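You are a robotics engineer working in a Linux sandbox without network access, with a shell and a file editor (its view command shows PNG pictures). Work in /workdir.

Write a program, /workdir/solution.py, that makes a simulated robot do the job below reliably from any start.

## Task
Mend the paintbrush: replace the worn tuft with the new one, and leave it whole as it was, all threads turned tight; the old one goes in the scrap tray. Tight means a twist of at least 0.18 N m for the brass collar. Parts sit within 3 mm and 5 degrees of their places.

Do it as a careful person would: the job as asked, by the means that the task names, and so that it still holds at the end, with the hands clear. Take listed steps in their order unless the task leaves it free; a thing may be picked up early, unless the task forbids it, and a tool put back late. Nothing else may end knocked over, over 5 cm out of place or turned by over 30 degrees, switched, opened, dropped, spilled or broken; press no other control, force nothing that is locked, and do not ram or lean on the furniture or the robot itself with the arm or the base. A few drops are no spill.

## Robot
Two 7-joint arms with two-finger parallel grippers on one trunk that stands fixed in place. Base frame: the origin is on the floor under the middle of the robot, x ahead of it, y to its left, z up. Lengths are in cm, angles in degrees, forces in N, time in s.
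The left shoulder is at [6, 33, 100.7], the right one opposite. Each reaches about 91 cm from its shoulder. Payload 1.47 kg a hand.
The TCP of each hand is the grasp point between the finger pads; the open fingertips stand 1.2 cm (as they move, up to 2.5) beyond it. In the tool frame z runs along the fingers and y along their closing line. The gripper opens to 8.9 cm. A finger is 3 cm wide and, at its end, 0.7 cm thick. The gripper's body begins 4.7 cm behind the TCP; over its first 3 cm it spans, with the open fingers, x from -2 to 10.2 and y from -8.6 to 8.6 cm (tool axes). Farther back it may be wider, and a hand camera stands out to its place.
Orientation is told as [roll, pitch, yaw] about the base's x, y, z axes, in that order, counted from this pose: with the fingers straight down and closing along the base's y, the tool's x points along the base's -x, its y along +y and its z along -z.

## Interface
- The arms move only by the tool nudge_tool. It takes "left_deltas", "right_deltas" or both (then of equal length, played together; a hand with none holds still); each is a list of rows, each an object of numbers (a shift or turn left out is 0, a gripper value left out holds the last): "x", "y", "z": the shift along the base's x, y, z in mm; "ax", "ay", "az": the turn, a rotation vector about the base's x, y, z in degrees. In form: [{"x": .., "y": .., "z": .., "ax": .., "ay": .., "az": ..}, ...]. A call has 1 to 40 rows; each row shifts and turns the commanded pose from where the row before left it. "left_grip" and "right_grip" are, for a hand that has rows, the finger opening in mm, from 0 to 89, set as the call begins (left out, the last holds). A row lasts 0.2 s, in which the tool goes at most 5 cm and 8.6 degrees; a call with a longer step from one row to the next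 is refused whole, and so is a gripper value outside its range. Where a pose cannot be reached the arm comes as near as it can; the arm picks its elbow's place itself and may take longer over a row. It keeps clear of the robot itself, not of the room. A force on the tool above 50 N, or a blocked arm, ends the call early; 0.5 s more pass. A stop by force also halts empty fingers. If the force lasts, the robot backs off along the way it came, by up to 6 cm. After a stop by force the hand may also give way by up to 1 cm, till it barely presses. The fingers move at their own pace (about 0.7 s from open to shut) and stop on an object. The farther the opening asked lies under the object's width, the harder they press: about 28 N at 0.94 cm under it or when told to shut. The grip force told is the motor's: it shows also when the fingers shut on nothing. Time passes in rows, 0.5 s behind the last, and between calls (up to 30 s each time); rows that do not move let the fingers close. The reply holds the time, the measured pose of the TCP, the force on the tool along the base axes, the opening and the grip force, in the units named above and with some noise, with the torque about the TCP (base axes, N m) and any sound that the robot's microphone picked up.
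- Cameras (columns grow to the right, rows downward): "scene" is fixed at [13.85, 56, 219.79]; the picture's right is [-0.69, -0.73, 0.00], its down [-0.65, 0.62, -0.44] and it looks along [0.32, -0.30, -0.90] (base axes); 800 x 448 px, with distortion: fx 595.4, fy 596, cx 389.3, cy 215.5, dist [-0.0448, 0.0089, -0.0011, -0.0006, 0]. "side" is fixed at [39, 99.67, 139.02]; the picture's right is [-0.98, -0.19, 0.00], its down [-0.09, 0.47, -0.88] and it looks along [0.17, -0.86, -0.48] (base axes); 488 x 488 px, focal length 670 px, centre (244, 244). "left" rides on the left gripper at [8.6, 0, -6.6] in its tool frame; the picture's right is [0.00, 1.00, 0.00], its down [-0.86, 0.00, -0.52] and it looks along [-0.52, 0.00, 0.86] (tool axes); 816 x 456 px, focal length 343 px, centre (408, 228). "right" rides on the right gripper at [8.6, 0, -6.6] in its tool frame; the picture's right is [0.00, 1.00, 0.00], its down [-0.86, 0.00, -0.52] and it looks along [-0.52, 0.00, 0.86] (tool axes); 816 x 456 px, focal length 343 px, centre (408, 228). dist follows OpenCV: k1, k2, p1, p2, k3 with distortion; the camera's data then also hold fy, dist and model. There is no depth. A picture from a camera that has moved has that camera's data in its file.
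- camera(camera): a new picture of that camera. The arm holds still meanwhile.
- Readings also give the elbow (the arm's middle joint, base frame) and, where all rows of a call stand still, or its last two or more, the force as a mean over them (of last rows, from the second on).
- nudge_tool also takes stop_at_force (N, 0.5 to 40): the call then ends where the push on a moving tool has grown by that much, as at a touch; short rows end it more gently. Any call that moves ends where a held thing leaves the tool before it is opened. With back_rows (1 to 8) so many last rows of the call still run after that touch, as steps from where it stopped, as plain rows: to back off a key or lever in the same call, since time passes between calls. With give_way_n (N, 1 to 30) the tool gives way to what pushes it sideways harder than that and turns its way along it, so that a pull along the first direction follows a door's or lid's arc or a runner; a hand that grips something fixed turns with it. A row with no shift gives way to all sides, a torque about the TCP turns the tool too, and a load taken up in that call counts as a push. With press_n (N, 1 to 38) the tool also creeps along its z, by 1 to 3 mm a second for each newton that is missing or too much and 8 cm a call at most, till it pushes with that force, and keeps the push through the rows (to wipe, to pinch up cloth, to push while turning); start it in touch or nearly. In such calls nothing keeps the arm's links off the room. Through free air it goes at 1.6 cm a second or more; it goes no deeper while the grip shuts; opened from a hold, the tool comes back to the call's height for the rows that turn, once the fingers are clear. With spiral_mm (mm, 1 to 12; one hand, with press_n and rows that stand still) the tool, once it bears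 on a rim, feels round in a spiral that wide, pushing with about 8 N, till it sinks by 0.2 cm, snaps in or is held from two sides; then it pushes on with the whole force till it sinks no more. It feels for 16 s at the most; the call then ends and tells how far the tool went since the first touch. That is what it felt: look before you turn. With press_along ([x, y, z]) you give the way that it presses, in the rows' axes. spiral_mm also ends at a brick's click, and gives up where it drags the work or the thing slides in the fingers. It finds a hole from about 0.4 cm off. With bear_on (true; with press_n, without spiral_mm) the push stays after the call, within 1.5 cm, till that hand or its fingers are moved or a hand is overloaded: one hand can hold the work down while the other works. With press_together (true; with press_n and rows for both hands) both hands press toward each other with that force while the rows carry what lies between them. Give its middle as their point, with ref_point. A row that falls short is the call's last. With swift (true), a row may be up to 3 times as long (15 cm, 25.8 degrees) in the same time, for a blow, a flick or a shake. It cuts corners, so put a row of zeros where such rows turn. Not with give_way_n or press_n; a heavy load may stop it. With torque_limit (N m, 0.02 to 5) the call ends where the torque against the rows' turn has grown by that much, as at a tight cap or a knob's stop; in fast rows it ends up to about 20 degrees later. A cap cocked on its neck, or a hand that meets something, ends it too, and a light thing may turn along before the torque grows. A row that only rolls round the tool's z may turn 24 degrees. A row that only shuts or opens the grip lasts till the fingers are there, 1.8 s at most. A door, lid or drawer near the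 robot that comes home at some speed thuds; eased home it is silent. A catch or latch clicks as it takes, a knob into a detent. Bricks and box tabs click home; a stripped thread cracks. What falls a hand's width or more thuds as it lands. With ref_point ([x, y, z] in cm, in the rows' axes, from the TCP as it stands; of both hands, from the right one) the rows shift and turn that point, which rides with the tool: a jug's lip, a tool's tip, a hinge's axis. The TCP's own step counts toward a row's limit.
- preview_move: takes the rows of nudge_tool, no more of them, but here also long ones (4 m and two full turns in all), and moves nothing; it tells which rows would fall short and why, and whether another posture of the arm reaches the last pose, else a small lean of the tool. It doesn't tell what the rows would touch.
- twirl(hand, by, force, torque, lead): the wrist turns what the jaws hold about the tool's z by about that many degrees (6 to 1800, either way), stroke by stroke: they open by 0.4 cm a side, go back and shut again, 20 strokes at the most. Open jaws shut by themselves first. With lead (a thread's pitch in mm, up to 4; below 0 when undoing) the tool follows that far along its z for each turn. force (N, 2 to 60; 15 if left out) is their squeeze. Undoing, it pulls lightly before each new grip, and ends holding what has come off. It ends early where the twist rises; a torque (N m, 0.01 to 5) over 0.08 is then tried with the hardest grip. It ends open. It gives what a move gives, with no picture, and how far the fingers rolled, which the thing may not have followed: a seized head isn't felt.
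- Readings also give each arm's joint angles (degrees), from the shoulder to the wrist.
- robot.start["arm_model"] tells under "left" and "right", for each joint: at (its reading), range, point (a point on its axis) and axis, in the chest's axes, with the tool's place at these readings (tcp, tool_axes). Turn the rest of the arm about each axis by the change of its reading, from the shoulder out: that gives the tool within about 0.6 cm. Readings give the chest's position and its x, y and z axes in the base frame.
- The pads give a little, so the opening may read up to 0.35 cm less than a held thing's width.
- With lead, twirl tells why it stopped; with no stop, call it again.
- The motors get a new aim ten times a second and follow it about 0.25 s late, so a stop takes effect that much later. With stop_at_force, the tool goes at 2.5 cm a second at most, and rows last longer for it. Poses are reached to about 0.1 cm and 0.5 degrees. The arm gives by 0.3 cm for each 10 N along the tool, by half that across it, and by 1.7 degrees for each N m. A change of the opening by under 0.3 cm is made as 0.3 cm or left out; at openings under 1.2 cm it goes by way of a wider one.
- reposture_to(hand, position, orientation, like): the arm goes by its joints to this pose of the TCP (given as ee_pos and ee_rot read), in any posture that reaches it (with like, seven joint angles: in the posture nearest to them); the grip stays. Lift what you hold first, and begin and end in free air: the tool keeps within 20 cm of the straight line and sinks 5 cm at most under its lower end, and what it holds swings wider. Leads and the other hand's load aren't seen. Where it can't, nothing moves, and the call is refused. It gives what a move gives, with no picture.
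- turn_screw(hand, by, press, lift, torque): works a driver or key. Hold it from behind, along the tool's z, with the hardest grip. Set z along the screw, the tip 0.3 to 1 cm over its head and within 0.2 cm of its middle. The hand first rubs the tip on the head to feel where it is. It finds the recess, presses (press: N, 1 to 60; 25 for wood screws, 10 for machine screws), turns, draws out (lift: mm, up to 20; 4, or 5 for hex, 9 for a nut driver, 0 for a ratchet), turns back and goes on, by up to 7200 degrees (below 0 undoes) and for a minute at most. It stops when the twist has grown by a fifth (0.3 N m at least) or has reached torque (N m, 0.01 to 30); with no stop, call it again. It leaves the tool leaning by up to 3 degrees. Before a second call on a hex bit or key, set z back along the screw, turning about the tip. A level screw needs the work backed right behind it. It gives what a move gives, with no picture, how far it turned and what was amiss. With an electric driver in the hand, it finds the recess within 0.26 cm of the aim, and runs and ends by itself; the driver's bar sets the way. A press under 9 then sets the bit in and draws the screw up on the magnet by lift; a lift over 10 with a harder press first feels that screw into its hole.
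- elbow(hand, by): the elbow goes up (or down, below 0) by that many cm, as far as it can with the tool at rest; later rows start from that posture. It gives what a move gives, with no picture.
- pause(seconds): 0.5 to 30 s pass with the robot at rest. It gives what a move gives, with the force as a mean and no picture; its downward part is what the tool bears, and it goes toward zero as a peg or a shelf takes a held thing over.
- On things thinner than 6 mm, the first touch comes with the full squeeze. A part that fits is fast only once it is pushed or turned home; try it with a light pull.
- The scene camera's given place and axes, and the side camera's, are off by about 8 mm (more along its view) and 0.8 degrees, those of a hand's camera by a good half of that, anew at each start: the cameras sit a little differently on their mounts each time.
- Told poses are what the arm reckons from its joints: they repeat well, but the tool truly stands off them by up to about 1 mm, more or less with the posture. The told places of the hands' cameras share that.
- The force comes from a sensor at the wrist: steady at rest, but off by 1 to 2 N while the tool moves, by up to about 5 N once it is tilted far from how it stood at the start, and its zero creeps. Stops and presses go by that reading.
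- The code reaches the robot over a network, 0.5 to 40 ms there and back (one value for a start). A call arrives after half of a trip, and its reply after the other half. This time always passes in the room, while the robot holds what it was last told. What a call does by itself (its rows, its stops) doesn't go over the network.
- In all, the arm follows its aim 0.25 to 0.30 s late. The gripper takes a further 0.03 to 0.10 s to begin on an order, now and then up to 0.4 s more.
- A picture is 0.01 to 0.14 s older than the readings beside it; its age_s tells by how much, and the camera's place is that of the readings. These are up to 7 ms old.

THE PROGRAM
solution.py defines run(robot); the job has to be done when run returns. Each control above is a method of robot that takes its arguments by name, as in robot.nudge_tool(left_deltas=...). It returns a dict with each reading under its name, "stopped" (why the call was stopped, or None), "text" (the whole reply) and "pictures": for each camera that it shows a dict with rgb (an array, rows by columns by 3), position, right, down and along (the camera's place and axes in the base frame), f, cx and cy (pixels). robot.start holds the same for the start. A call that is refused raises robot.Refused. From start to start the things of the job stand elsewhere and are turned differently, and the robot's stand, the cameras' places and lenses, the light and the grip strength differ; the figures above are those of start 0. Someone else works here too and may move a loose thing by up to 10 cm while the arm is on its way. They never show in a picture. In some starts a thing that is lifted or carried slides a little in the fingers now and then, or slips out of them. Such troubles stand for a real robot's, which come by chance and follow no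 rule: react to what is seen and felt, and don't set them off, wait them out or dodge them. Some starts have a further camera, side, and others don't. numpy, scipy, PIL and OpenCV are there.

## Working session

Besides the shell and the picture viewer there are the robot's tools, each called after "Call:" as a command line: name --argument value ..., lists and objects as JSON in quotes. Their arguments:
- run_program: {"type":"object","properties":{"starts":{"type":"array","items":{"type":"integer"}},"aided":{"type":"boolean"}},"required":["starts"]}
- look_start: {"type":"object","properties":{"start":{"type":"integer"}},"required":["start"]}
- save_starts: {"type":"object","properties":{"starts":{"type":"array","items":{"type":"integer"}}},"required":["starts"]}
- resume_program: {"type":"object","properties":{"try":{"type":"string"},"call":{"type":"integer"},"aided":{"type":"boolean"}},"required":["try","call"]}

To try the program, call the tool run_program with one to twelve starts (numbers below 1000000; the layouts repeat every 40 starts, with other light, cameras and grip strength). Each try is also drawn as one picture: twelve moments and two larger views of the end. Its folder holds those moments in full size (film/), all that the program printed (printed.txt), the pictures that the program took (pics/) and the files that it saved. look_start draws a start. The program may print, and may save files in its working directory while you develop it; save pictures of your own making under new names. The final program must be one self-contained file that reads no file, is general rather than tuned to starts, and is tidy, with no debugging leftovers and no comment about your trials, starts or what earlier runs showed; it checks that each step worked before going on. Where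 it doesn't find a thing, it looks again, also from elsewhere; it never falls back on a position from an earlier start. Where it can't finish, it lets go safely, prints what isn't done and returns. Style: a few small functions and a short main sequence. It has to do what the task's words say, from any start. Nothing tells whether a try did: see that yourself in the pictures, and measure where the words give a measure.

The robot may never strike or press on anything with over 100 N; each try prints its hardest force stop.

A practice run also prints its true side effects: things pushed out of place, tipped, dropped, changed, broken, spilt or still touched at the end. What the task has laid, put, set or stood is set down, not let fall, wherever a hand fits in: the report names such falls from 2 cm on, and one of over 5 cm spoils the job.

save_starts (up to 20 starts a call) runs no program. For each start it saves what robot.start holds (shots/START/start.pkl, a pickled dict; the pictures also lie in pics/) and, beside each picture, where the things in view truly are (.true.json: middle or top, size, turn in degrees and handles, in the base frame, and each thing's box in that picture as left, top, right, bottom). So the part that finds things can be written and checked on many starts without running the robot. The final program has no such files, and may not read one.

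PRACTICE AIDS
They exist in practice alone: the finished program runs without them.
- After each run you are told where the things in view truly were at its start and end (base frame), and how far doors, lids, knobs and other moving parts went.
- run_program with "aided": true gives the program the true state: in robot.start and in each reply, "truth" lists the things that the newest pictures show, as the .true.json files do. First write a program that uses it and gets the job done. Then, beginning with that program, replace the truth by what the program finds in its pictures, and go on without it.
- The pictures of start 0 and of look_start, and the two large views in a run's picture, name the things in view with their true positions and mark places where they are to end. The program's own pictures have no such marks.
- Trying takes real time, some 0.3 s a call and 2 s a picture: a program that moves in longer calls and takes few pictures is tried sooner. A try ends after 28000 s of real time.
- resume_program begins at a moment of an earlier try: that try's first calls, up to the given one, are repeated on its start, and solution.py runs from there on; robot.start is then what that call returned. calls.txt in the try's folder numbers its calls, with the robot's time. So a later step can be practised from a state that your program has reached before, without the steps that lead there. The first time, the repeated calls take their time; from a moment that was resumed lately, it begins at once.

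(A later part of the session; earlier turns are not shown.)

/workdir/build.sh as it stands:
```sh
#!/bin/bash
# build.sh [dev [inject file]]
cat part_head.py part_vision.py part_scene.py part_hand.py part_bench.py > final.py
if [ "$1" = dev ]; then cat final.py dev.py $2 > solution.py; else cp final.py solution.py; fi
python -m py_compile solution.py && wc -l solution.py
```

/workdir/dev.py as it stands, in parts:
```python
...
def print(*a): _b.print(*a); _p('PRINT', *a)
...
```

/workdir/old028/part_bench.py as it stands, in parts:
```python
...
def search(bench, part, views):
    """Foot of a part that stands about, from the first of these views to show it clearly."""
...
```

Call:
run_program --starts '[420,421,422,423,424,425,426,427]' --aided true

```text
start 420: the program ran to its end; ended at 556 s after 367 calls; force stops 0; side effects: none; picture: runs/039_start420/film.png
truly, at the start (base frame, cm): new tuft middle [56.6, -20.4, 77.7], turned 69.0 degrees; twine bridle middle [60.0, 1.0, 87.9], turned -90.0 degrees; brass collar middle [60.0, 1.0, 85.8], turned -90.0 degrees; worn tuft middle [60.0, 1.0, 88.2], turned -90.0 degrees; scrap tray top [53.0, 18.4, 74.4], turned -107.0 degrees; paintbrush handle middle [60.0, 1.0, 79.9], turned -90.0 degrees; scrap tray middle [53.0, 18.4, 75.3], turned -107.0 degrees
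truly, at the end (base frame, cm): new tuft middle [60.0, 1.0, 88.2], turned 84.0 degrees; twine bridle middle [60.1, 1.0, 87.9], turned -96.0 degrees; brass collar middle [60.0, 1.0, 85.8], turned -40.0 degrees; worn tuft middle [52.9, 19.1, 78.1], turned -76.0 degrees; scrap tray top [53.0, 18.4, 74.4], turned -107.0 degrees; madder red t-shirt middle [48.2, 50.4, 76.6], its own corners (two of the hem, then the upper outer ends) [[50.0, 49.7, 74.1], [46.6, 55.5, 74.1], [44.4, 59.1, 74.5], [54.8, 43.1, 74.1]], the middle of its top edge [48.1, 61.9, 74.1], 24% lying open; brush stock middle [51.1, -43.0, 75.1], turned -90.0 degrees; locking peg middle [64.1, -45.1, 76.5], turned -90.0 degrees; short cane middle [68.7, -49.2, 77.8], turned -90.0 degrees; short cane middle [68.7, -45.1, 77.8], turned -90.0 degrees; locking peg middle [64.1, -36.9, 76.5], turned -90.0 degrees; short cane middle [68.7, -41.0, 77.8], turned -90.0 degrees; short cane middle [68.7, -36.9, 77.8], turned -90.0 degrees; short cane middle [68.7, -32.8, 77.8], turned -90.0 degrees; brush yoke middle [52.0, -78.0, 74.5], turned -87.0 degrees; rake brush leaflet middle [84.4, -60.0, 87.3], turned -90.0 degrees
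The brush is mended.

start 421: the program ran to its end; ended at 620 s after 398 calls; force stops 0; side effects: none; picture: runs/039_start421/film.png
truly, at the start (base frame, cm): new tuft middle [60.0, -9.5, 77.7], turned 74.0 degrees; twine bridle middle [60.0, 1.0, 87.9], turned -90.0 degrees; brass collar middle [60.0, 1.0, 85.8], turned -90.0 degrees; worn tuft middle [60.0, 1.0, 88.2], turned -90.0 degrees; scrap tray top [50.8, 18.4, 74.4], turned -109.0 degrees; scrap tray middle [50.8, 18.4, 75.3], turned -109.0 degrees; paintbrush handle middle [60.0, 1.0, 79.9], turned -90.0 degrees
truly, at the end (base frame, cm): new tuft middle [60.0, 1.0, 88.2], turned 38.0 degrees; twine bridle middle [60.0, 1.0, 87.9], turned -9.0 degrees; brass collar middle [60.0, 1.0, 85.8], turned -141.0 degrees; worn tuft middle [50.5, 19.0, 78.1], turned -83.0 degrees; scrap tray top [50.8, 18.4, 74.4], turned -109.0 degrees; madder red t-shirt middle [48.2, 50.4, 76.6], its own corners (two of the hem, then the upper outer ends) [[50.0, 49.7, 74.1], [46.6, 55.5, 74.1], [44.4, 59.1, 74.5], [54.8, 43.1, 74.1]], the middle of its top edge [48.1, 61.9, 74.1], 24% lying open; brush stock middle [51.1, -43.0, 75.1], turned -90.0 degrees; locking peg middle [64.1, -45.1, 76.5], turned -90.0 degrees; short cane middle [68.7, -49.2, 77.8], turned -90.0 degrees; short cane middle [68.7, -45.1, 77.8], turned -90.0 degrees; locking peg middle [64.1, -36.9, 76.5], turned -90.0 degrees; short cane middle [68.7, -41.0, 77.8], turned -90.0 degrees; short cane middle [68.7, -36.9, 77.8], turned -90.0 degrees; short cane middle [68.7, -32.8, 77.8], turned -90.0 degrees; brush yoke middle [52.0, -78.0, 74.5], turned -87.0 degrees; rake brush leaflet middle [84.4, -60.0, 87.3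], turned -90.0 degrees
Trying again: the twine bridle is not where it was.
The brush is mended.

start 422: the program ran to its end; ended at 618 s after 380 calls; force stops 0; side effects: none; picture: runs/039_start422/film.png
truly, at the start (base frame, cm): new tuft middle [57.8, -25.0, 77.7], turned 107.0 degrees; twine bridle middle [60.0, 1.0, 87.9], turned -90.0 degrees; brass collar middle [60.0, 1.0, 85.8], turned -90.0 degrees; worn tuft middle [60.0, 1.0, 88.2], turned -90.0 degrees; scrap tray top [57.1, 18.2, 74.4], turned -114.0 degrees; scrap tray middle [57.1, 18.2, 75.3], turned -114.0 degrees; paintbrush handle middle [60.0, 1.0, 79.9], turned -90.0 degrees; brush stock middle [51.1, -43.0, 75.1], turned -90.0 degrees; locking peg middle [64.1, -36.9, 76.5], turned -90.0 degrees; short cane middle [68.7, -32.8, 77.8], turned -90.0 degrees; madder red t-shirt middle [48.2, 50.4, 76.6], its own corners (two of the hem, then the upper outer ends) [[50.0, 49.7, 74.1], [46.6, 55.5, 74.1], [44.4, 59.1, 74.5], [54.8, 43.1, 74.1]], the middle of its top edge [48.1, 61.9, 74.1], 24% lying open; short cane middle [68.7, -36.9, 77.8], turned -90.0 degrees; locking peg middle [64.1, -45.1, 76.5], turned -90.0 degrees
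truly, at the end (base frame, cm): new tuft middle [60.0, 1.1, 88.2], turned 127.0 degrees; twine bridle middle [60.1, 1.0, 87.9], turned -95.0 degrees; brass collar middle [60.0, 1.0, 85.8], turned -141.0 degrees; worn tuft middle [56.9, 19.2, 78.1], turned -75.0 degrees; scrap tray top [57.1, 18.2, 74.4], turned -114.0 degrees; madder red t-shirt middle [48.2, 50.4, 76.6], its own corners (two of the hem, then the upper outer ends) [[50.0, 49.7, 74.1], [46.6, 55.5, 74.1], [44.4, 59.1, 74.5], [54.8, 43.1, 74.1]], the middle of its top edge [48.1, 61.9, 74.1], 24% lying open; brush stock middle [51.1, -43.0, 75.1], turned -90.0 degrees; locking peg middle [64.1, -45.1, 76.5], turned -90.0 degrees; short cane middle [68.7, -49.2, 77.8], turned -90.0 degrees; short cane middle [68.7, -45.1, 77.8], turned -90.0 degrees; locking peg middle [64.1, -36.9, 76.5], turned -90.0 degrees; short cane middle [68.7, -41.0, 77.8], turned -90.0 degrees; short cane middle [68.7, -36.9, 77.8], turned -90.0 degrees; short cane middle [68.7, -32.8, 77.8], turned -90.0 degrees; brush yoke middle [52.0, -78.0, 74.5], turned -87.0 degrees; rake brush leaflet middle [84.4, -60.0, 87.3], turned -90.0 degrees
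Trying again: the twine bridle slipped out.
The brush is mended.

start 423: the program ran to its end; ended at 530 s after 351 calls; force stops 0; side effects: none; picture: runs/039_start423/film.png
truly, at the start (base frame, cm): new tuft middle [63.9, -18.7, 77.7], turned 132.0 degrees; twine bridle middle [60.0, -9.0, 87.9], turned -90.0 degrees; brass collar middle [60.0, -9.0, 85.8], turned -90.0 degrees; worn tuft middle [60.0, -9.0, 88.2], turned -90.0 degrees; scrap tray top [62.7, 8.9, 74.4], turned -69.0 degrees; paintbrush handle middle [60.0, -9.0, 79.9], turned -90.0 degrees; scrap tray middle [62.7, 8.9, 75.3], turned -69.0 degrees; locking peg middle [64.1, -46.9, 76.5], turned -90.0 degrees; brush stock middle [51.1, -53.0, 75.1], turned -90.0 degrees; short cane middle [68.7, -42.8, 77.8], turned -90.0 degrees
truly, at the end (base frame, cm): new tuft middle [60.0, -9.0, 88.2], turned -177.0 degrees; twine bridle middle [60.0, -8.9, 87.9], turned 160.0 degrees; brass collar middle [60.0, -9.0, 85.8], turned 102.0 degrees; worn tuft middle [62.9, 9.7, 78.1], turned -77.0 degrees; scrap tray top [62.7, 8.9, 74.4], turned -69.0 degrees; madder red t-shirt middle [48.2, 40.4, 76.6], its own corners (two of the hem, then the upper outer ends) [[50.0, 39.7, 74.1], [46.6, 45.5, 74.1], [44.4, 49.1, 74.5], [54.8, 33.1, 74.1]], the middle of its top edge [48.2, 51.9, 74.1], 24% lying open; brush stock middle [51.1, -53.0, 75.1], turned -90.0 degrees; locking peg middle [64.1, -46.9, 76.5], turned -90.0 degrees; locking peg middle [64.1, -55.1, 76.5], turned -90.0 degrees; short cane middle [68.7, -51.0, 77.8], turned -90.0 degrees; short cane middle [68.7, -46.9, 77.8], turned -90.0 degrees; short cane middle [68.7, -55.1, 77.8], turned -90.0 degrees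; short cane middle [68.7, -42.8, 77.8], turned -90.0 degrees; short cane middle [68.7, -59.2, 77.8], turned -90.0 degrees; rake brush leaflet middle [84.4, -70.0, 87.3], turned -90.0 degrees
The brush is mended.

start 424: the program ran to its end; ended at 549 s after 357 calls; force stops 0; side effects: none; picture: runs/039_start424/film.png
truly, at the start (base frame, cm): new tuft middle [56.7, -11.6, 77.7], turned -70.0 degrees; twine bridle middle [60.0, 1.0, 87.9], turned -90.0 degrees; brass collar middle [60.0, 1.0, 85.8], turned -90.0 degrees; worn tuft middle [60.0, 1.0, 88.2], turned -90.0 degrees; scrap tray top [55.3, 13.8, 74.4], turned -59.0 degrees; scrap tray middle [55.3, 13.8, 75.3], turned -59.0 degrees; paintbrush handle middle [60.0, 1.0, 79.9], turned -90.0 degrees; madder red t-shirt middle [48.2, 50.4, 76.6], its own corners (two of the hem, then the upper outer ends) [[50.0, 49.6, 74.1], [46.6, 55.5, 74.1], [44.4, 59.1, 74.5], [54.8, 43.1, 74.1]], the middle of its top edge [48.2, 61.9, 74.1], 24% lying open
truly, at the end (base frame, cm): new tuft middle [60.0, 1.0, 88.2], turned -62.0 degrees; twine bridle middle [60.1, 1.0, 87.9], turned -90.0 degrees; brass collar middle [60.0, 1.0, 85.8], turned 69.0 degrees; worn tuft middle [54.9, 14.3, 78.1], turned -60.0 degrees; scrap tray top [55.3, 13.8, 74.4], turned -59.0 degrees; madder red t-shirt middle [48.2, 50.4, 76.6], its own corners (two of the hem, then the upper outer ends) [[50.0, 49.6, 74.1], [46.6, 55.5, 74.1], [44.4, 59.1, 74.5], [54.8, 43.1, 74.1]], the middle of its top edge [48.2, 61.9, 74.1], 24% lying open; brush stock middle [51.1, -43.0, 75.1], turned -90.0 degrees; locking peg middle [64.1, -45.1, 76.5], turned -90.0 degrees; short cane middle [68.7, -49.2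, 77.8], turned -90.0 degrees; short cane middle [68.7, -45.1, 77.8], turned -90.0 degrees; locking peg middle [64.1, -36.9, 76.5], turned -90.0 degrees; short cane middle [68.7, -41.0, 77.8], turned -90.0 degrees; short cane middle [68.7, -36.9, 77.8], turned -90.0 degrees; short cane middle [68.7, -32.8, 77.8], turned -90.0 degrees; brush yoke middle [52.0, -78.0, 74.5], turned -87.0 degrees; rake brush leaflet middle [84.4, -60.0, 87.3], turned -90.0 degrees
The brush is mended.

start 425: the program ran to its end; ended at 540 s after 355 calls; force stops 0; side effects: none; picture: runs/039_start425/film.png
truly, at the start (base frame, cm): new tuft middle [57.4, 14.3, 77.7], turned -30.0 degrees; twine bridle middle [65.0, 11.0, 87.9], turned -90.0 degrees; brass collar middle [65.0, 11.0, 85.8], turned -90.0 degrees; worn tuft middle [65.0, 11.0, 88.2], turned -90.0 degrees; scrap tray top [57.9, 28.0, 74.4], turned -105.0 degrees; scrap tray middle [57.9, 28.0, 75.3], turned -105.0 degrees; paintbrush handle middle [65.0, 11.0, 79.9], turned -90.0 degrees
truly, at the end (base frame, cm): new tuft middle [65.0, 11.0, 88.2], turned 168.0 degrees; twine bridle middle [65.1, 11.1, 87.9], turned 161.0 degrees; brass collar middle [65.0, 11.0, 85.8], turned -132.0 degrees; worn tuft middle [57.7, 28.8, 78.1], turned -71.0 degrees; scrap tray top [58.0, 28.0, 74.4], turned -105.0 degrees; madder red t-shirt middle [53.2, 60.4, 76.6], its own corners (two of the hem, then the upper outer ends) [[55.0, 59.7, 74.1], [51.6, 65.5, 74.1], [49.4, 69.1, 74.5], [59.8, 53.1, 74.1]], the middle of its top edge [53.1, 71.9, 74.1], 24% lying open; brush stock middle [56.1, -33.0, 75.1], turned -90.0 degrees; brush yoke middle [57.0, -68.0, 74.5], turned -87.0 degrees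; locking peg middle [69.1, -35.1, 76.5], turned -90.0 degrees; short cane middle [73.7, -39.2, 77.8], turned -90.0 degrees; scrap tray middle [58.0, 28.0, 75.3], turned -105.0 degrees; short cane middle [73.7, -35.1, 77.8], turned -90.0 degrees; locking peg middle [69.1, -26.9, 76.5], turned -90.0 degrees; short cane middle [73.7, -31.0, 77.8], turned -90.0 degrees; short cane middle [73.7, -26.9, 77.8], turned -90.0 degrees; rake brush leaflet middle [89.4, -50.0, 87.3], turned -90.0 degrees
The brush is mended.

start 426: the program ran to its end; ended at 534 s after 373 calls; force stops 0; side effects: none; picture: runs/039_start426/film.png
truly, at the start (base frame, cm): new tuft middle [50.9, -8.0, 77.7], turned 85.0 degrees; twine bridle middle [65.0, -9.0, 87.9], turned -90.0 degrees; brass collar middle [65.0, -9.0, 85.8], turned -90.0 degrees; worn tuft middle [65.0, -9.0, 88.2], turned -90.0 degrees; scrap tray top [56.5, 6.4, 74.4], turned -76.0 degrees; paintbrush handle middle [65.0, -9.0, 79.9], turned -90.0 degrees; scrap tray middle [56.5, 6.4, 75.3], turned -76.0 degrees
truly, at the end (base frame, cm): new tuft middle [65.0, -9.0, 88.2], turned 66.0 degrees; twine bridle middle [65.0, -9.1, 87.9], turned -40.0 degrees; brass collar middle [65.0, -9.0, 85.8], turned 102.0 degrees; worn tuft middle [56.1, 6.9, 78.1], turned -74.0 degrees; scrap tray top [56.5, 6.4, 74.4], turned -76.0 degrees; madder red t-shirt middle [53.2, 40.4, 76.6], its own corners (two of the hem, then the upper outer ends) [[55.0, 39.7, 74.1], [51.6, 45.5, 74.1], [49.4, 49.1, 74.5], [59.8, 33.1, 74.1]], the middle of its top edge [53.2, 51.9, 74.1], 24% lying open; brush stock middle [56.1, -53.0, 75.1], turned -90.0 degrees; locking peg middle [69.1, -46.9, 76.5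], turned -90.0 degrees; locking peg middle [69.1, -55.1, 76.5], turned -90.0 degrees; short cane middle [73.7, -51.0, 77.8], turned -90.0 degrees; short cane middle [73.7, -46.9, 77.8], turned -90.0 degrees; short cane middle [73.7, -55.1, 77.8], turned -90.0 degrees; short cane middle [73.7, -42.8, 77.8], turned -90.0 degrees; short cane middle [73.7, -59.2, 77.8], turned -90.0 degrees
The brush is mended.

start 427: the program ran to its end; ended at 536 s after 360 calls; force stops 0; side effects: none; picture: runs/039_start427/film.png
truly, at the start (base frame, cm): new tuft middle [49.3, -1.0, 77.7], turned -90.0 degrees; twine bridle middle [60.0, 6.0, 87.9], turned -90.0 degrees; brass collar middle [60.0, 6.0, 85.8], turned -90.0 degrees; worn tuft middle [60.0, 6.0, 88.2], turned -90.0 degrees; scrap tray top [53.0, 22.7, 74.4], turned -76.0 degrees; paintbrush handle middle [60.0, 6.0, 79.9], turned -90.0 degrees; locking peg middle [64.1, -31.9, 76.5], turned -90.0 degrees; brush stock middle [51.1, -38.0, 75.1], turned -90.0 degrees; scrap tray middle [53.0, 22.7, 75.3], turned -76.0 degrees; short cane middle [68.7, -27.8, 77.8], turned -90.0 degrees; short cane middle [68.7, -31.9, 77.8], turned -90.0 degrees; locking peg middle [64.1, -40.1, 76.5], turned -90.0 degrees; short cane middle [68.7, -36.0, 77.8], turned -90.0 degrees
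truly, at the end (base frame, cm): new tuft middle [60.0, 6.0, 88.2], turned -82.0 degrees; twine bridle middle [60.1, 6.0, 87.9], turned -90.0 degrees; brass collar middle [60.0, 6.0, 85.8], turned -137.0 degrees; worn tuft middle [52.7, 22.9, 78.1], turned -74.0 degrees; scrap tray top [53.0, 22.7, 74.4], turned -76.0 degrees; madder red t-shirt middle [48.2, 55.4, 76.6], its own corners (two of the hem, then the upper outer ends) [[50.0, 54.7, 74.1], [46.6, 60.5, 74.1], [44.4, 64.1, 74.5], [54.8, 48.1, 74.1]], the middle of its top edge [48.1, 66.9, 74.1], 24% lying open; brush stock middle [51.1, -38.0, 75.1], turned -90.0 degrees; locking peg middle [64.1, -40.1, 76.5], turned -90.0 degrees; short cane middle [68.7, -44.2, 77.8], turned -90.0 degrees; short cane middle [68.7, -40.1, 77.8], turned -90.0 degrees; locking peg middle [64.1, -31.9, 76.5], turned -90.0 degrees; short cane middle [68.7, -36.0, 77.8], turned -90.0 degrees; short cane middle [68.7, -31.9, 77.8], turned -90.0 degrees; brush yoke middle [52.0, -73.0, 74.5], turned -87.0 degrees; short cane middle [68.7, -27.8, 77.8], turned -90.0 degrees; scrap tray middle [53.0, 22.7, 75.3], turned -76.0 degrees
The brush is mended.
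```

```bash
cd /workdir && python brief.py 039 | grep "^start" | cut -c1-200; python - <<'E'
import re,glob,collections,numpy as np
D=collections.defaultdict(list)
for f in glob.glob('/workdir/runs/039*/debug.txt'):
    for l in open(f):
        m=re.search(r'FOUR (new tuft|clamp ring|brass collar|twine bridle) (.*)',l)
        if m:
            for it in m[2].split('; '):
                k,v=it.split(); D[m[1],k].append((0,0) if v=='None' else tuple(map(float,v.split('/'))))
for k in sorted(D):
    a=np.array(D[k]); print(k,len(a),'sum',a[:,0].min(),np.median(a[:,0]).round(2),a[:,0].max(),'off',a[:,1].max())
E
grep -B6 -A12 "slipped" runs/039_start422/debug.txt | grep -v FOUR | sed 's/  */ /g' | cut -c1-170; grep -h "twist " runs/039_start42[01]/debug.txt | awk '{printf "%s ", $3}'
```

```text
start420 552.7  PRINT The brus | low .49 -.51 -.34 | tw ['0.35'] | lllrlll | {'grey': 0.98, 'ivory': 0.95, 'blue': 0.61} (0.37, 0.7, 'new tuft') (0.82, 0.52, 'twine bridle')
start421 616.5  PRINT The brus | low .71 1.74 .75 | tw ['0.37'] | llll12llll | {'grey': 0.11, 'ivory': 0.91, 'blue': 0.65, 'fit': 1.51} (0.24, 0.75, 'new tuft') (0.66, 0.56, 'brass collar')
start422 614.6  PRINT The brus | low  | tw ['0.35'] | lllrlll | {'grey': 0.96, 'fit': 1.57, 'ivory': 0.94, 'blue': 0.58} (0.41, 0.78, 'new tuft') (0.82, 0.61, 'twine bridle')
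start423 526.6  PRINT The brus | low  | tw ['0.4'] | rrr12rrrr | {'grey': 0.96, 'ivory': 0.99, 'blue': 0.7} (0.35, 0.73, 'new tuft') (0.6, 0.62, 'twine bridle')
start424 545.4  PRINT The brus | low  | tw ['0.4'] | lllllll | {'grey': 0.92, 'ivory': 0.97, 'blue': 0.65} (0.3, 0.71, 'new tuft') (0.79, 0.58, 'twine bridle')
start425 536.9  PRINT The brus | low  | tw ['0.38'] | llll-12lll | {'grey': 0.98, 'ivory': 0.88, 'blue': 0.57} (0.3, 0.74, 'new tuft') (0.82, 0.59, 'twine bridle')
start426 530.9  PRINT The brus | low .85 .21 | tw ['0.36'] | rrrrrrr | {'grey': 0.94, 'ivory': 1.0, 'blue': 0.63} (0.33, 0.75, 'new tuft') (0.76, 0.54, 'twine bridle')
start427 532.7  PRINT The brus | low  | tw ['0.38'] | lllllll | {'grey': 0.98, 'ivory': 0.9, 'blue': 0.67} (0.32, 0.73, 'new tuft') (0.65, 0.58, 'twine bridle')
('brass collar', '0') 24 sum 1.19 1.27 1.36 off 0.11
('brass collar', '16') 24 sum 1.24 1.34 1.42 off 0.12
('brass collar', '24') 24 sum 1.18 1.28 1.33 off 0.14
('brass collar', '8') 24 sum 1.18 1.27 1.33 off 0.11
('brass collar', 'not0') 24 sum 0.0 0.0 0.84 off 1.03
('brass collar', 'not16') 24 sum 0.0 0.0 0.93 off 1.14
('brass collar', 'not24') 24 sum 0.0 0.0 0.84 off 1.34
('brass collar', 'not8') 24 sum 0.0 0.0 0.94 off 1.03
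('clamp ring', '0') 8 sum 1.28 1.31 1.4 off 0.19
('clamp ring', '16') 8 sum 1.22 1.31 1.38 off 0.2
('clamp ring', '24') 8 sum 1.3 1.34 1.37 off 0.19
('clamp ring', '8') 8 sum 1.27 1.32 1.39 off 0.24
('clamp ring', 'not0') 8 sum 0 0.0 0 off 0
('clamp ring', 'not16') 8 sum 0 0.0 0 off 0
('clamp ring', 'not24') 8 sum 0 0.0 0 off 0
('clamp ring', 'not8') 8 sum 0 0.0 0 off 0
('new tuft', '0') 8 sum 1.12 1.18 1.26 off 0.09
('new tuft', '16') 8 sum 0.99 1.1 1.25 off 0.17
('new tuft', '24') 8 sum 1.03 1.11 1.24 off 0.09
('new tuft', '8') 8 sum 1.01 1.17 1.29 off 0.17
('new tuft', 'not0') 8 sum 0 0.0 0 off 0
('new tuft', 'not16') 8 sum 0 0.0 0 off 0
('new tuft', 'not24') 8 sum 0 0.0 0 off 0
('new tuft', 'not8') 8 sum 0 0.0 0 off 0
('twine bridle', '0') 9 sum 0.0 1.35 1.42 off 0.16
('twine bridle', '16') 9 sum 0.0 1.31 1.38 off 0.16
('twine bridle', '24') 9 sum 0.0 1.33 1.37 off 0.15
('twine bridle', '8') 9 sum 0.0 1.33 1.39 off 0.17
 20.3 < seen_at twine bridle [59.94, 1.14, 87.0] 1.20 = [59.99, 1.1, 87.0] true [60.0, 1.0] 87.0 tilt 0 col 0.61 edge 0.63
 28.4 < pick = left 
 28.4 > park left twine bridle
 31.2 share grey 0.97
 31.2 > put_down left twine bridle [48.94, 1.14, 74.0] [48.94, 1.14, 76.81]
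 42.4 TEXT ['stopped in row 40 (left hand): the held thing left the tool; the commanded pose is now the measured one'] [48.96, 1.17, 78.29] [61.4, 30.1, -26.6, 112.6, 20.
 42.4 PRINT Trying again: the twine bridle slipped out.
 42.4 > recover twine bridle
 60.2 < seen_at twine bridle [59.94, 1.14, 87.0] 0.60 = None true [48.8, 1.4] 74.0 tilt 0 col 0.11 edge 0.51
 63.1 < seen_at twine bridle [59.94, 1.14, 87.0] 0.60 = None true [48.8, 1.4] 74.0 tilt 0 col 0.02 edge 0.50
 66.0 < seen_at twine bridle [59.94, 1.14, 87.0] 0.60 = None true [48.8, 1.4] 74.0 tilt 0 col 0.04 edge 0.47
 68.9 < seen_at twine bridle [59.94, 1.14, 87.0] 0.60 = None true [48.8, 1.4] 74.0 tilt 0 col 0.00 edge 0.52
 68.9 > search_fallen twine bridle [48.95, 1.19, 95.76]
 98.8 < fit_pose twine bridle [48.74, 1.54, 74.0] = true [48.8, 1.4, 74.9] tilt 0 yaw -110.0 fit 1.57 mid [48.75, 1.45, 74.7] lean 0
 98.8 < search_fallen = ([48.75, 1.45, 74.0] [0.0, 0.0, 1.0]) 
 98.8 > remove twine bridle
 98.8 > unscrew brass collar
-0.02 0.02 0.02 0.07 0.07 0.24 0.2 0.3 0.24 0.35 0.29 0.41 0.35 -0.03 0.0 0.0 0.01 0.0 0.05 0.04 0.21 0.17 0.26 0.21 0.31 0.25 0.38 0.32 0.44 0.37 
```

```bash
cd /workdir && for s in 420 421 426; do echo == $s; grep "lower\|share grey\|share blue" runs/039_start$s/debug.txt | sed 's/  */ /g; s/\[.*\]//' | tr '\n' ';' | cut -c1-900; echo; done; grep -h "share blue" runs/039*/debug.txt | awk '{printf "%s ", $NF}'; echo; grep -h "FOUR brass" runs/039*/debug.txt | grep -o "not[0-9]* [0-9./]*" | grep "/" | awk '{print $2}' | sort -r | head -20 | tr '\n' ' '
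```

```text
== 420
 32.8 share grey 1.00; 45.2 < lower twine bridle  -0.03; 153.1 share grey 1.00; 165.1 < lower brass collar  0.49; 186.6 share grey 0.98; 197.5 < lower clamp ring  0.07; 215.5 share blue 0.71; 224.1 < lower worn tuft  0.02; 227.8 share blue 0.61; 274.2 < lower new tuft  0.09; 330.6 < lower clamp ring  -0.51; 376.1 < lower brass collar  -0.02; 537.8 < lower twine bridle  -0.34;

== 421
 32.0 share grey 0.78; 37.2 share grey 0.82; 43.0 share grey 0.28; 46.5 share grey 0.11; 51.6 share grey 1.00; 64.1 < lower twine bridle  0.03; 171.5 share grey 0.37; 176.8 share grey 0.98; 188.9 < lower brass collar  0.09; 212.1 share grey 1.00; 224.4 < lower clamp ring  -0.03; 243.3 share blue 0.73; 251.6 < lower worn tuft  0.71; 255.0 share blue 0.65; 285.7 < lower new tuft  0.01; 336.9 < lower clamp ring  -0.07; 382.5 < lower brass collar  1.74; 387.4 < lower brass collar  0.75; 597.6 < lower twine bridle  0.00;

== 426
 29.1 share grey 0.94; 41.4 < lower twine bridle  0.00; 150.4 share grey 1.00; 162.4 < lower brass collar  0.05; 180.8 share grey 0.99; 193.0 < lower clamp ring  0.00; 210.0 share blue 0.73; 219.9 < lower worn tuft  -0.02; 223.6 share blue 0.63; 251.1 < lower new tuft  0.85; 255.7 < lower new tuft  0.05; 303.7 < lower clamp ring  -0.04; 351.2 < lower brass collar  0.21; 516.3 < lower twine bridle  -0.01;

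0.71 0.61 0.73 0.65 0.71 0.58 0.76 0.70 0.79 0.65 0.68 0.57 0.73 0.63 0.76 0.67 
0.94/0.96 0.93/1.14 0.92/0.92 0.90/1.03 0.85/0.98 0.84/1.01 0.84/0.88 0.84/0.75 0.83/0.92 0.83/0.78 0.83/0.71 0.82/0.96 0.80/1.19 0.80/0.86 0.80/0.82 0.80/0.66 0.79/1.03 0.79/1.01 0.79/0.94 0.79/0.71 
```

```bash
cd /workdir && ./build.sh && cmp final.py solution.py && wc -l solution.py && md5sum solution.py && awk 'length>110' solution.py | head && python -m pyflakes solution.py; sed -n 1,330p solution.py
```

```text
1002 solution.py
1002 solution.py
d421aabcb9a76507ab6aec3527827da2  solution.py
"""Mend the paintbrush: strip it, scrap the worn tuft and build it up again round the new one.

Lengths are in cm and angles in degrees, in the base frame. A part's foot is the middle of its
lower face when it stands upright.
"""
from collections import namedtuple
from functools import partial
from itertools import chain, product
from operator import itemgetter

import cv2
import numpy as np
from scipy.optimize import differential_evolution, least_squares
from scipy.spatial.transform import Rotation

UP = np.array([0.0, 0.0, 1.0])
TABLE = 74.0
BLOCK = np.array([3.8, 4.8, 5.0])  # half length, half width and height of the brush's block
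SCREWS = np.array([[2.8 * x, 3.8 * y, 5.0] for x in (-1, 1) for y in (-1, 1)])
TRAY = np.array([6.0, 5.0, 2.6])  # half length, half width and height
TRAY_FLOOR = 0.4
PITCH = 0.15  # of the collar's thread
THREAD = 0.47  # how much higher the collar rests when it is undone
TWIST = 0.34  # N m, well over the 0.18 that counts as tight
TILTS = range(-30, 51, 10)  # how far the hand can lean close over the table
TRIES = 10

# Middle and spread of log brightness, log red/green and log green/blue, against the table's grey.
GREY = (-0.1, 0.0, 0.01), (0.5, 0.06, 0.06)
PAPER = (0.5, 0.03, 0.07), (0.3, 0.08, 0.08)
IVORY = (0.35, 0.03, 0.125), (0.65, 0.085, 0.08)
BRASS = (-0.2, 0.26, 1.0), (1.2, 0.2, 0.45), (0.45, 0.02, 0.57), (0.42, 0.13, 0.3)  # plain, and with glare
TWINE = (-0.3, 0.2, 0.44), (0.8, 0.09, 0.22)
STRAW = (-0.42, 0.12, 0.4), (0.8, 0.08, 0.17)
MAROON = (-1.35, 0.63, 0.19), (0.9, 0.33, 0.22)
BLACK = (-1.3, 0.06, 0.06), (0.6, 0.2, 0.2)
BROWN = (-0.35, 0.22, 0.21), (0.6, 0.12, 0.15)
BLUE = (-0.3, -0.31, -0.3), (0.7, 0.2, 0.17)

# seat: height of the foot over the table when mounted; tips: height of the fingertips over the
# foot in a grip; snag: a part that stops this far over its seat has landed on a rim; bodies:
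# cylinders (radius, bottom, top, colour); rims: edges (radius, height, half of the arc in sight
# from the part's top side, and from its underside).
Part = namedtuple("Part", "name width height seat tips snag bodies rims")
CUP = Part("handle", 3.7, 1.4, 9.9, 0.0, 0.0, ((1.85, 0.0, 1.4, BRASS),),
           ((1.6, 1.37, 180, 0), (1.82, 0.0, 70, 70)))
TUFT_RIMS = (1.48, 0.14, 70, 180), (1.5, 1.15, 110, 70)
WORN = Part("worn tuft", 2.05, 7.4, 10.5, 3.6, 0.45,
            ((1.5, 0.0, 1.2, BLACK), (1.0, 1.8, 6.6, MAROON)), TUFT_RIMS)
NEW = Part("new tuft", 2.05, 7.4, 10.5, 3.6, 0.45,
           ((1.5, 0.0, 1.2, BLACK), (1.0, 1.8, 6.6, STRAW)), TUFT_RIMS)
RING = Part("clamp ring", 3.6, 0.9, 11.7, 0.15, 1.0, ((1.8, 0.0, 0.9, IVORY),),
            ((1.13, 0.92, 180, 0), (1.8, 0.9, 180, 70), (1.8, 0.06, 70, 180), (1.13, 0.0, 0, 180)))
COLLAR = Part("brass collar", 4.5, 2.3, 10.7, 0.65, 1.0, ((2.27, 0.0, 2.3, BRASS),),
              ((1.18, 2.3, 180, 0), (2.27, 2.3, 180, 70), (2.2, 0.0, 70, 180), (1.9, 0.0, 0, 180)))
BRIDLE = Part("twine bridle", 3.2, 1.8, 13.0, 0.35, 1.0, ((1.6, 0.0, 1.8, TWINE),),
              ((1.12, 1.81, 180, 0), (1.46, 1.83, 180, 0), (1.55, 0.13, 70, 180), (1.12, 0.0, 0, 180)))
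REVERSIBLE = RING, BRIDLE  # alike at both ends


class Setback(Exception):
    """A step went wrong and may be tried again."""


class Failure(Exception):
    """The job cannot be finished."""


def unit(vectors):
    return vectors / (np.linalg.norm(vectors, axis=-1, keepdims=True) + 1e-9)


def distance(places, other):
    """How far apart, seen from above."""
    return np.linalg.norm((places - other)[..., :2], axis=-1)


def level(angles):
    """Level unit vectors at these headings."""
    angles = np.radians(angles)
    return np.stack([np.cos(angles), np.sin(angles), np.zeros_like(angles)], -1)


def disc(*radii):
    """Points on level circles round the origin."""
    return np.concatenate([radius * level(np.arange(0, 360, 30)) for radius in radii])


def resting(part, axis):
    """Height of the part's foot over what it rests on, when its axis points this way."""
    return max(radius * np.hypot(*axis[:2]) - height * axis[2]
               for radius, bottom, top, _ in part.bodies for height in (bottom, top))


def grid(*ranges):
    return np.stack(np.meshgrid(*ranges, indexing="ij"), -1).reshape(-1, len(ranges)).astype(float)


# Sideways offsets at which a part is tried when it lands on a rim.
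FEELING = np.concatenate([radius * level(np.arange(count) * 360 / count + 100 * radius)
                          for radius, count in ((0.0, 1), (0.1, 5), (0.2, 10), (0.32, 15))])


# ---------------------------------------------------------------- seeing

class View:
    """One picture of a hand's camera, in colours relative to the table's grey."""

    def __init__(self, picture, grey=None):
        self.picture = picture
        self.aim(np.zeros(6), np.zeros(3))
        rgb = cv2.GaussianBlur(np.asarray(picture["rgb"], np.float32), (0, 0), 0.8)
        self.grey = self.table_colour(rgb) if grey is None else grey
        red, green, blue = np.moveaxis(np.log((rgb + 6) / (self.grey + 6)), -1, 0)
        self.features = np.dstack([(red + green + blue) / 3, red - green, green - blue])
        glare = (rgb > np.minimum(1.35 * self.grey, 205)).all(-1) & (green - blue < 0.25)
        self.features[glare] = PAPER[0]
        self.slopes = [cv2.Sobel(np.log(rgb + 12), -1, *order) / 8 for order in ((1, 0), (0, 1))]
        self.masks = {}

    def table_colour(self, rgb):
        """The commonest colour of the table's top before the robot."""
        seen = self.sample(cv2.blur(rgb, (5, 5)), grid(np.arange(44, 70), np.arange(-25, 25), [TABLE]))
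        seen = seen[seen.min(-1) > 0]
        shade = np.log(seen) @ np.array([[0.0, 0.15, 0.0], [1, -1, 0], [0, 1, -1]]).T
        alike = np.linalg.norm(shade[:, None] - shade, axis=-1) < 0.04
        return np.median(seen[alike[alike.sum(1).argmax()]], axis=0)

    def aim(self, mount, bias):
        """Correct the told pose by the error of the camera's mount and that of the arm."""
        told = np.array([self.picture[axis] for axis in ("right", "down", "along")])
        self.axes = Rotation.from_rotvec(mount[3:]).as_matrix() @ told
        self.origin = np.array(self.picture["position"]) - mount[:3] @ self.axes - bias
        return self

    def project(self, points):
        local = (points - self.origin) @ self.axes.T
        centre = self.picture["cx"], self.picture["cy"]
        return local[..., :2] / np.maximum(local[..., 2:], 0.1) * self.picture["f"] + centre

    def sample(self, image, points):
        pixels = self.project(points).astype(np.float32).reshape(-1, points.shape[-2], 2)
        values = cv2.remap(image, pixels, None, cv2.INTER_LINEAR)
        return values.reshape(points.shape[:-1] + image.shape[2:])

    def mask(self, colour):
        """How well each pixel fits the colour, from 0 to 1."""
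        if colour not in self.masks:
            misfit = np.min([(((self.features - middle) / spread) ** 2).sum(-1)
                             for middle, spread in zip(colour[::2], colour[1::2])], axis=0)
            self.masks[colour] = (1 / (1 + misfit ** 3)).astype(np.float32)
        return self.masks[colour]

    def share(self, colour, points):
        return self.sample(self.mask(colour), points).mean(-1)


def colour_score(view, part, feet, axes=UP):
    """How well the part's colours fill its outline, and end there, if it had these feet and axes."""
    scores, axes = [], axes[..., None, :]
    for radius, bottom, top, colour in part.bodies:
        middles = feet[:, None] + (bottom + top) / 2 * axes
        sight = unit(middles - view.origin)
        across = unit(np.cross(sight, axes))
        turn = level(np.arange(7.5, 360, 15))
        outward = turn[:, :1] * across + turn[:, 1:2] * np.cross(sight, across)
        along = (outward * axes).sum(-1, keepdims=True)
        outline = (middles + radius * unit(outward - along * axes)
                   + np.clip(3 * along, -1, 1) * (top - bottom) / 2 * axes)
        scores.append(view.share(colour, outline - 0.3 * outward)
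                      - 0.7 * view.share(colour, outline + 0.4 * outward))
    return np.prod(np.maximum(scores, 0), axis=0) ** (1 / len(scores))


def edge_score(view, part, feet, axes=UP):
    """How much contrast lies along the part's rims, if it had these feet and axes."""
    angles = np.tile(np.arange(-176, 180, 8.0), len(part.rims))
    radii, heights, from_above, from_below = np.repeat(part.rims, len(angles) // len(part.rims), axis=0).T
    feet, axes, turn = feet[:, None], axes[..., None, :], level(angles)
    in_sight = abs(angles) < np.where(((view.origin - feet) * axes).sum(-1) > 0, from_above, from_below)
    across = unit(np.cross(axes, view.origin - feet))
    spokes = turn[:, :1] * np.cross(across, axes) + turn[:, 1:2] * across
    rims = feet + radii[:, None] * spokes + heights[:, None] * axes
    tangents = unit(view.project(rims + 0.01 * np.cross(axes, spokes)) - view.project(rims))
    slope_x, slope_y = (view.sample(slope, rims) for slope in view.slopes)
    contrast = np.linalg.norm(slope_x * tangents[..., 1:] - slope_y * tangents[..., :1], axis=-1)
    return np.average(contrast / (contrast + 0.1), axis=-1, weights=in_sight)


def climb(score, start, reach, rounds):
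    """The best place within reach of start and level with it, by ever finer grids."""
    steps = reach * grid(np.linspace(-1, 1, 11), np.linspace(-1, 1, 11), [0])
    for k in range(rounds):
        trials = start + steps / 4 ** k
        values = score(trials)
        start = trials[values.argmax()]
    return start, values.max()


def seen_at(view, part, guess, reach, sure=0.75):
    """Foot of the upright part if the picture shows it within reach of the guess, else None."""
    colours, edges = partial(colour_score, view, part), partial(edge_score, view, part)
    foot, _ = climb(colours, guess, reach, 1)
    foot, _ = climb(lambda feet: colours(feet) + edges(feet), foot, 0.5, 1)
    foot, sharp = climb(edges, foot, 0.15, 2)
    colour = colours(foot[None])[0]
    return foot if colour > 0.12 and sharp > 0.45 and colour + sharp > sure else None


def find_part(view, part, places):
    """Foot of the part if the picture shows it clearly at one of these places, else None."""
    scores = colour_score(view, part, places)
    while scores.max() > 0.35:
        best = places[scores.argmax()]
        foot = seen_at(view, part, best, 0.6, sure=1.12)
        if foot is not None:
            return foot
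        scores[distance(places, best) < 3] = 0
    return None


def lying_score(view, part, places):
    """How well the part's colours fit if its middle were over these places, upright or on its side."""
    return np.max([colour_score(view, part, places + resting(part, axis) * UP
                                - part.height / 2 * axis * (1 - UP), axis)
                   for axis in (UP, *level(np.arange(0, 360, 22.5)))], axis=0)


def fit_pose(views, part, place):
    """Foot and axis of the part if all these views but one show it near the place, else None."""
    def pose(values):
        axes = unit(values[3:].T)
        return place + values[:3].T + 2.2 * UP - part.height / 2 * axes, axes

    def misfit(values):
        poses = pose(values)
        scores = [colour_score(view, part, *poses) + edge_score(view, part, *poses) for view in views]
        return -np.sort(scores, axis=0)[1:].mean(0)

    best = differential_evolution(misfit, [(-2, 2)] * 6, popsize=40, maxiter=60, tol=0, seed=0,
                                  polish=False, updating="deferred", vectorized=True)
    if -best.fun < (1.05 if part in (WORN, NEW) else 1.22):
        return None, None
    foot, axis = pose(best.x)
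    if part in REVERSIBLE and axis[2] < 0:
        foot, axis = foot + part.height * axis, -axis
    return foot, np.sign(axis[2]) * UP if abs(axis[2]) > 0.9 else axis


def find_block(views):
    """Middle of the brown block that has the collar standing over it, or None."""
    spots = grid(np.arange(42, 78, 0.5), np.arange(-28, 28, 0.5), [TABLE])
    top = grid(np.linspace(-3.3, 3.3, 5), np.linspace(-4.3, 4.3, 6), [BLOCK[2]])
    scores = np.max([view.share(BROWN, spots[:, None] + top)
                     * colour_score(view, COLLAR, spots + COLLAR.seat * UP) for view in views], axis=0)
    return spots[scores.argmax()] if scores.max() > 0.25 else None


def find_screws(view):
    """Pixels of small round brass spots on brown wood."""
    brass = (view.mask(BRASS) > 0.4).astype(np.uint8)
    wood = cv2.blur(view.mask(BROWN), (27, 27))
    _, _, stats, middles = cv2.connectedComponentsWithStats(brass)
    return np.array([(u, v) for (u, v), (_, _, width, height, area) in zip(middles[1:], stats[1:])
                     if 0.6 * width * height < area < 400 and area > 12
                     and wood[int(v), int(u)] > 0.25]).reshape(-1, 2)


def calibrate(views, block):
    """Error of the camera's mount, and the block's middle as this arm reckons it, from the block's
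    screws; None if too few of them agree."""
    def screws(view, values):
        return view.aim(values[:6], np.zeros(3)).project(SCREWS + [*values[6:], TABLE])

    def misfit(values):
        errors = [(screws(view, values)[which] - pixels).ravel() for view, which, pixels in pairs]
        return np.concatenate([*errors, values[:3] / 0.8, values[3:6] / 0.012])

    seen = [(view, find_screws(view)) for view in views]
    values = np.array([0, 0, 0, 0, 0, 0, *block[:2]])
    for gate in (28, 14, 6, 3):
        pairs = []
        for view, pixels in seen:
            if len(pixels):
                apart = np.linalg.norm(screws(view, values)[:, None] - pixels, axis=-1)
                near = apart.min(1) < gate
                pairs.append((view, near, pixels[apart.argmin(1)[near]]))
        values = least_squares(misfit, values, loss="soft_l1", x_scale="jac").x
    if sum(near.sum() for _, near, _ in pairs) < 9:
        return None
    return values[:6], np.array([*values[6:], TABLE])


def find_tray(views, block):
    """Middle of the blue tray and the ways of its long and short side, or None unless most of it is seen."""
    xs, ys = np.arange(-28, 22, 0.25), np.arange(-36, 36, 0.25)
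    points = block + grid(xs, ys, [TRAY[2] / 2]).reshape(len(xs), len(ys), 3)
    blue = np.max([view.sample(view.mask(BLUE), points) for view in views], axis=0) > 0.5
    _, labels, stats, _ = cv2.connectedComponentsWithStats(blue.astype(np.uint8))
    if len(stats) < 2:
        return None
    patch = points[labels == 1 + stats[1:, cv2.CC_STAT_AREA].argmax()]
    middle, sides, heading = cv2.minAreaRect(patch[:, :2].astype(np.float32))
    if not (9 < min(sides) and 11 < max(sides) < 17):
        return None
    return np.array([*middle, TABLE]), level(heading + 90 * (sides[1] > sides[0]) + np.array([0, 90]))


def find_leaflet(views, block):
    """A point on the line where the leaflet stands on the table, and the way to its back."""
    lines = grid(np.arange(6, 30, 0.25), np.arange(-20, 20.5))
    back = level(lines[:, 1])[:, None]
    points = block + lines[:, :1, None] * back + np.cross(UP, back) * np.arange(-20, 21.0)[:, None]
    scores = sum((view.sample(view.mask(PAPER), points + 0.7 * back)
                  * view.sample(view.mask(GREY), points - 0.7 * back)).mean(-1) for view in views)
    best = scores.argmax()
    return block + lines[best, 0] * back[best, 0], back[best, 0]


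# ---------------------------------------------------------------- moving

def attitude(yaw, tilt=0.0):
    """The tool's rotation: fingers down, leant by tilt about their closing line, turned by yaw."""
    return Rotation.from_euler("yz", [180 + tilt, yaw], degrees=True)


def tip_reach(gap):
    """How far the fingertips stand beyond the TCP at this opening."""
    return np.sqrt(5.5 ** 2 - (gap / 2 - 0.9) ** 2) - 3.0
python3.13: No module named pyflakes
```

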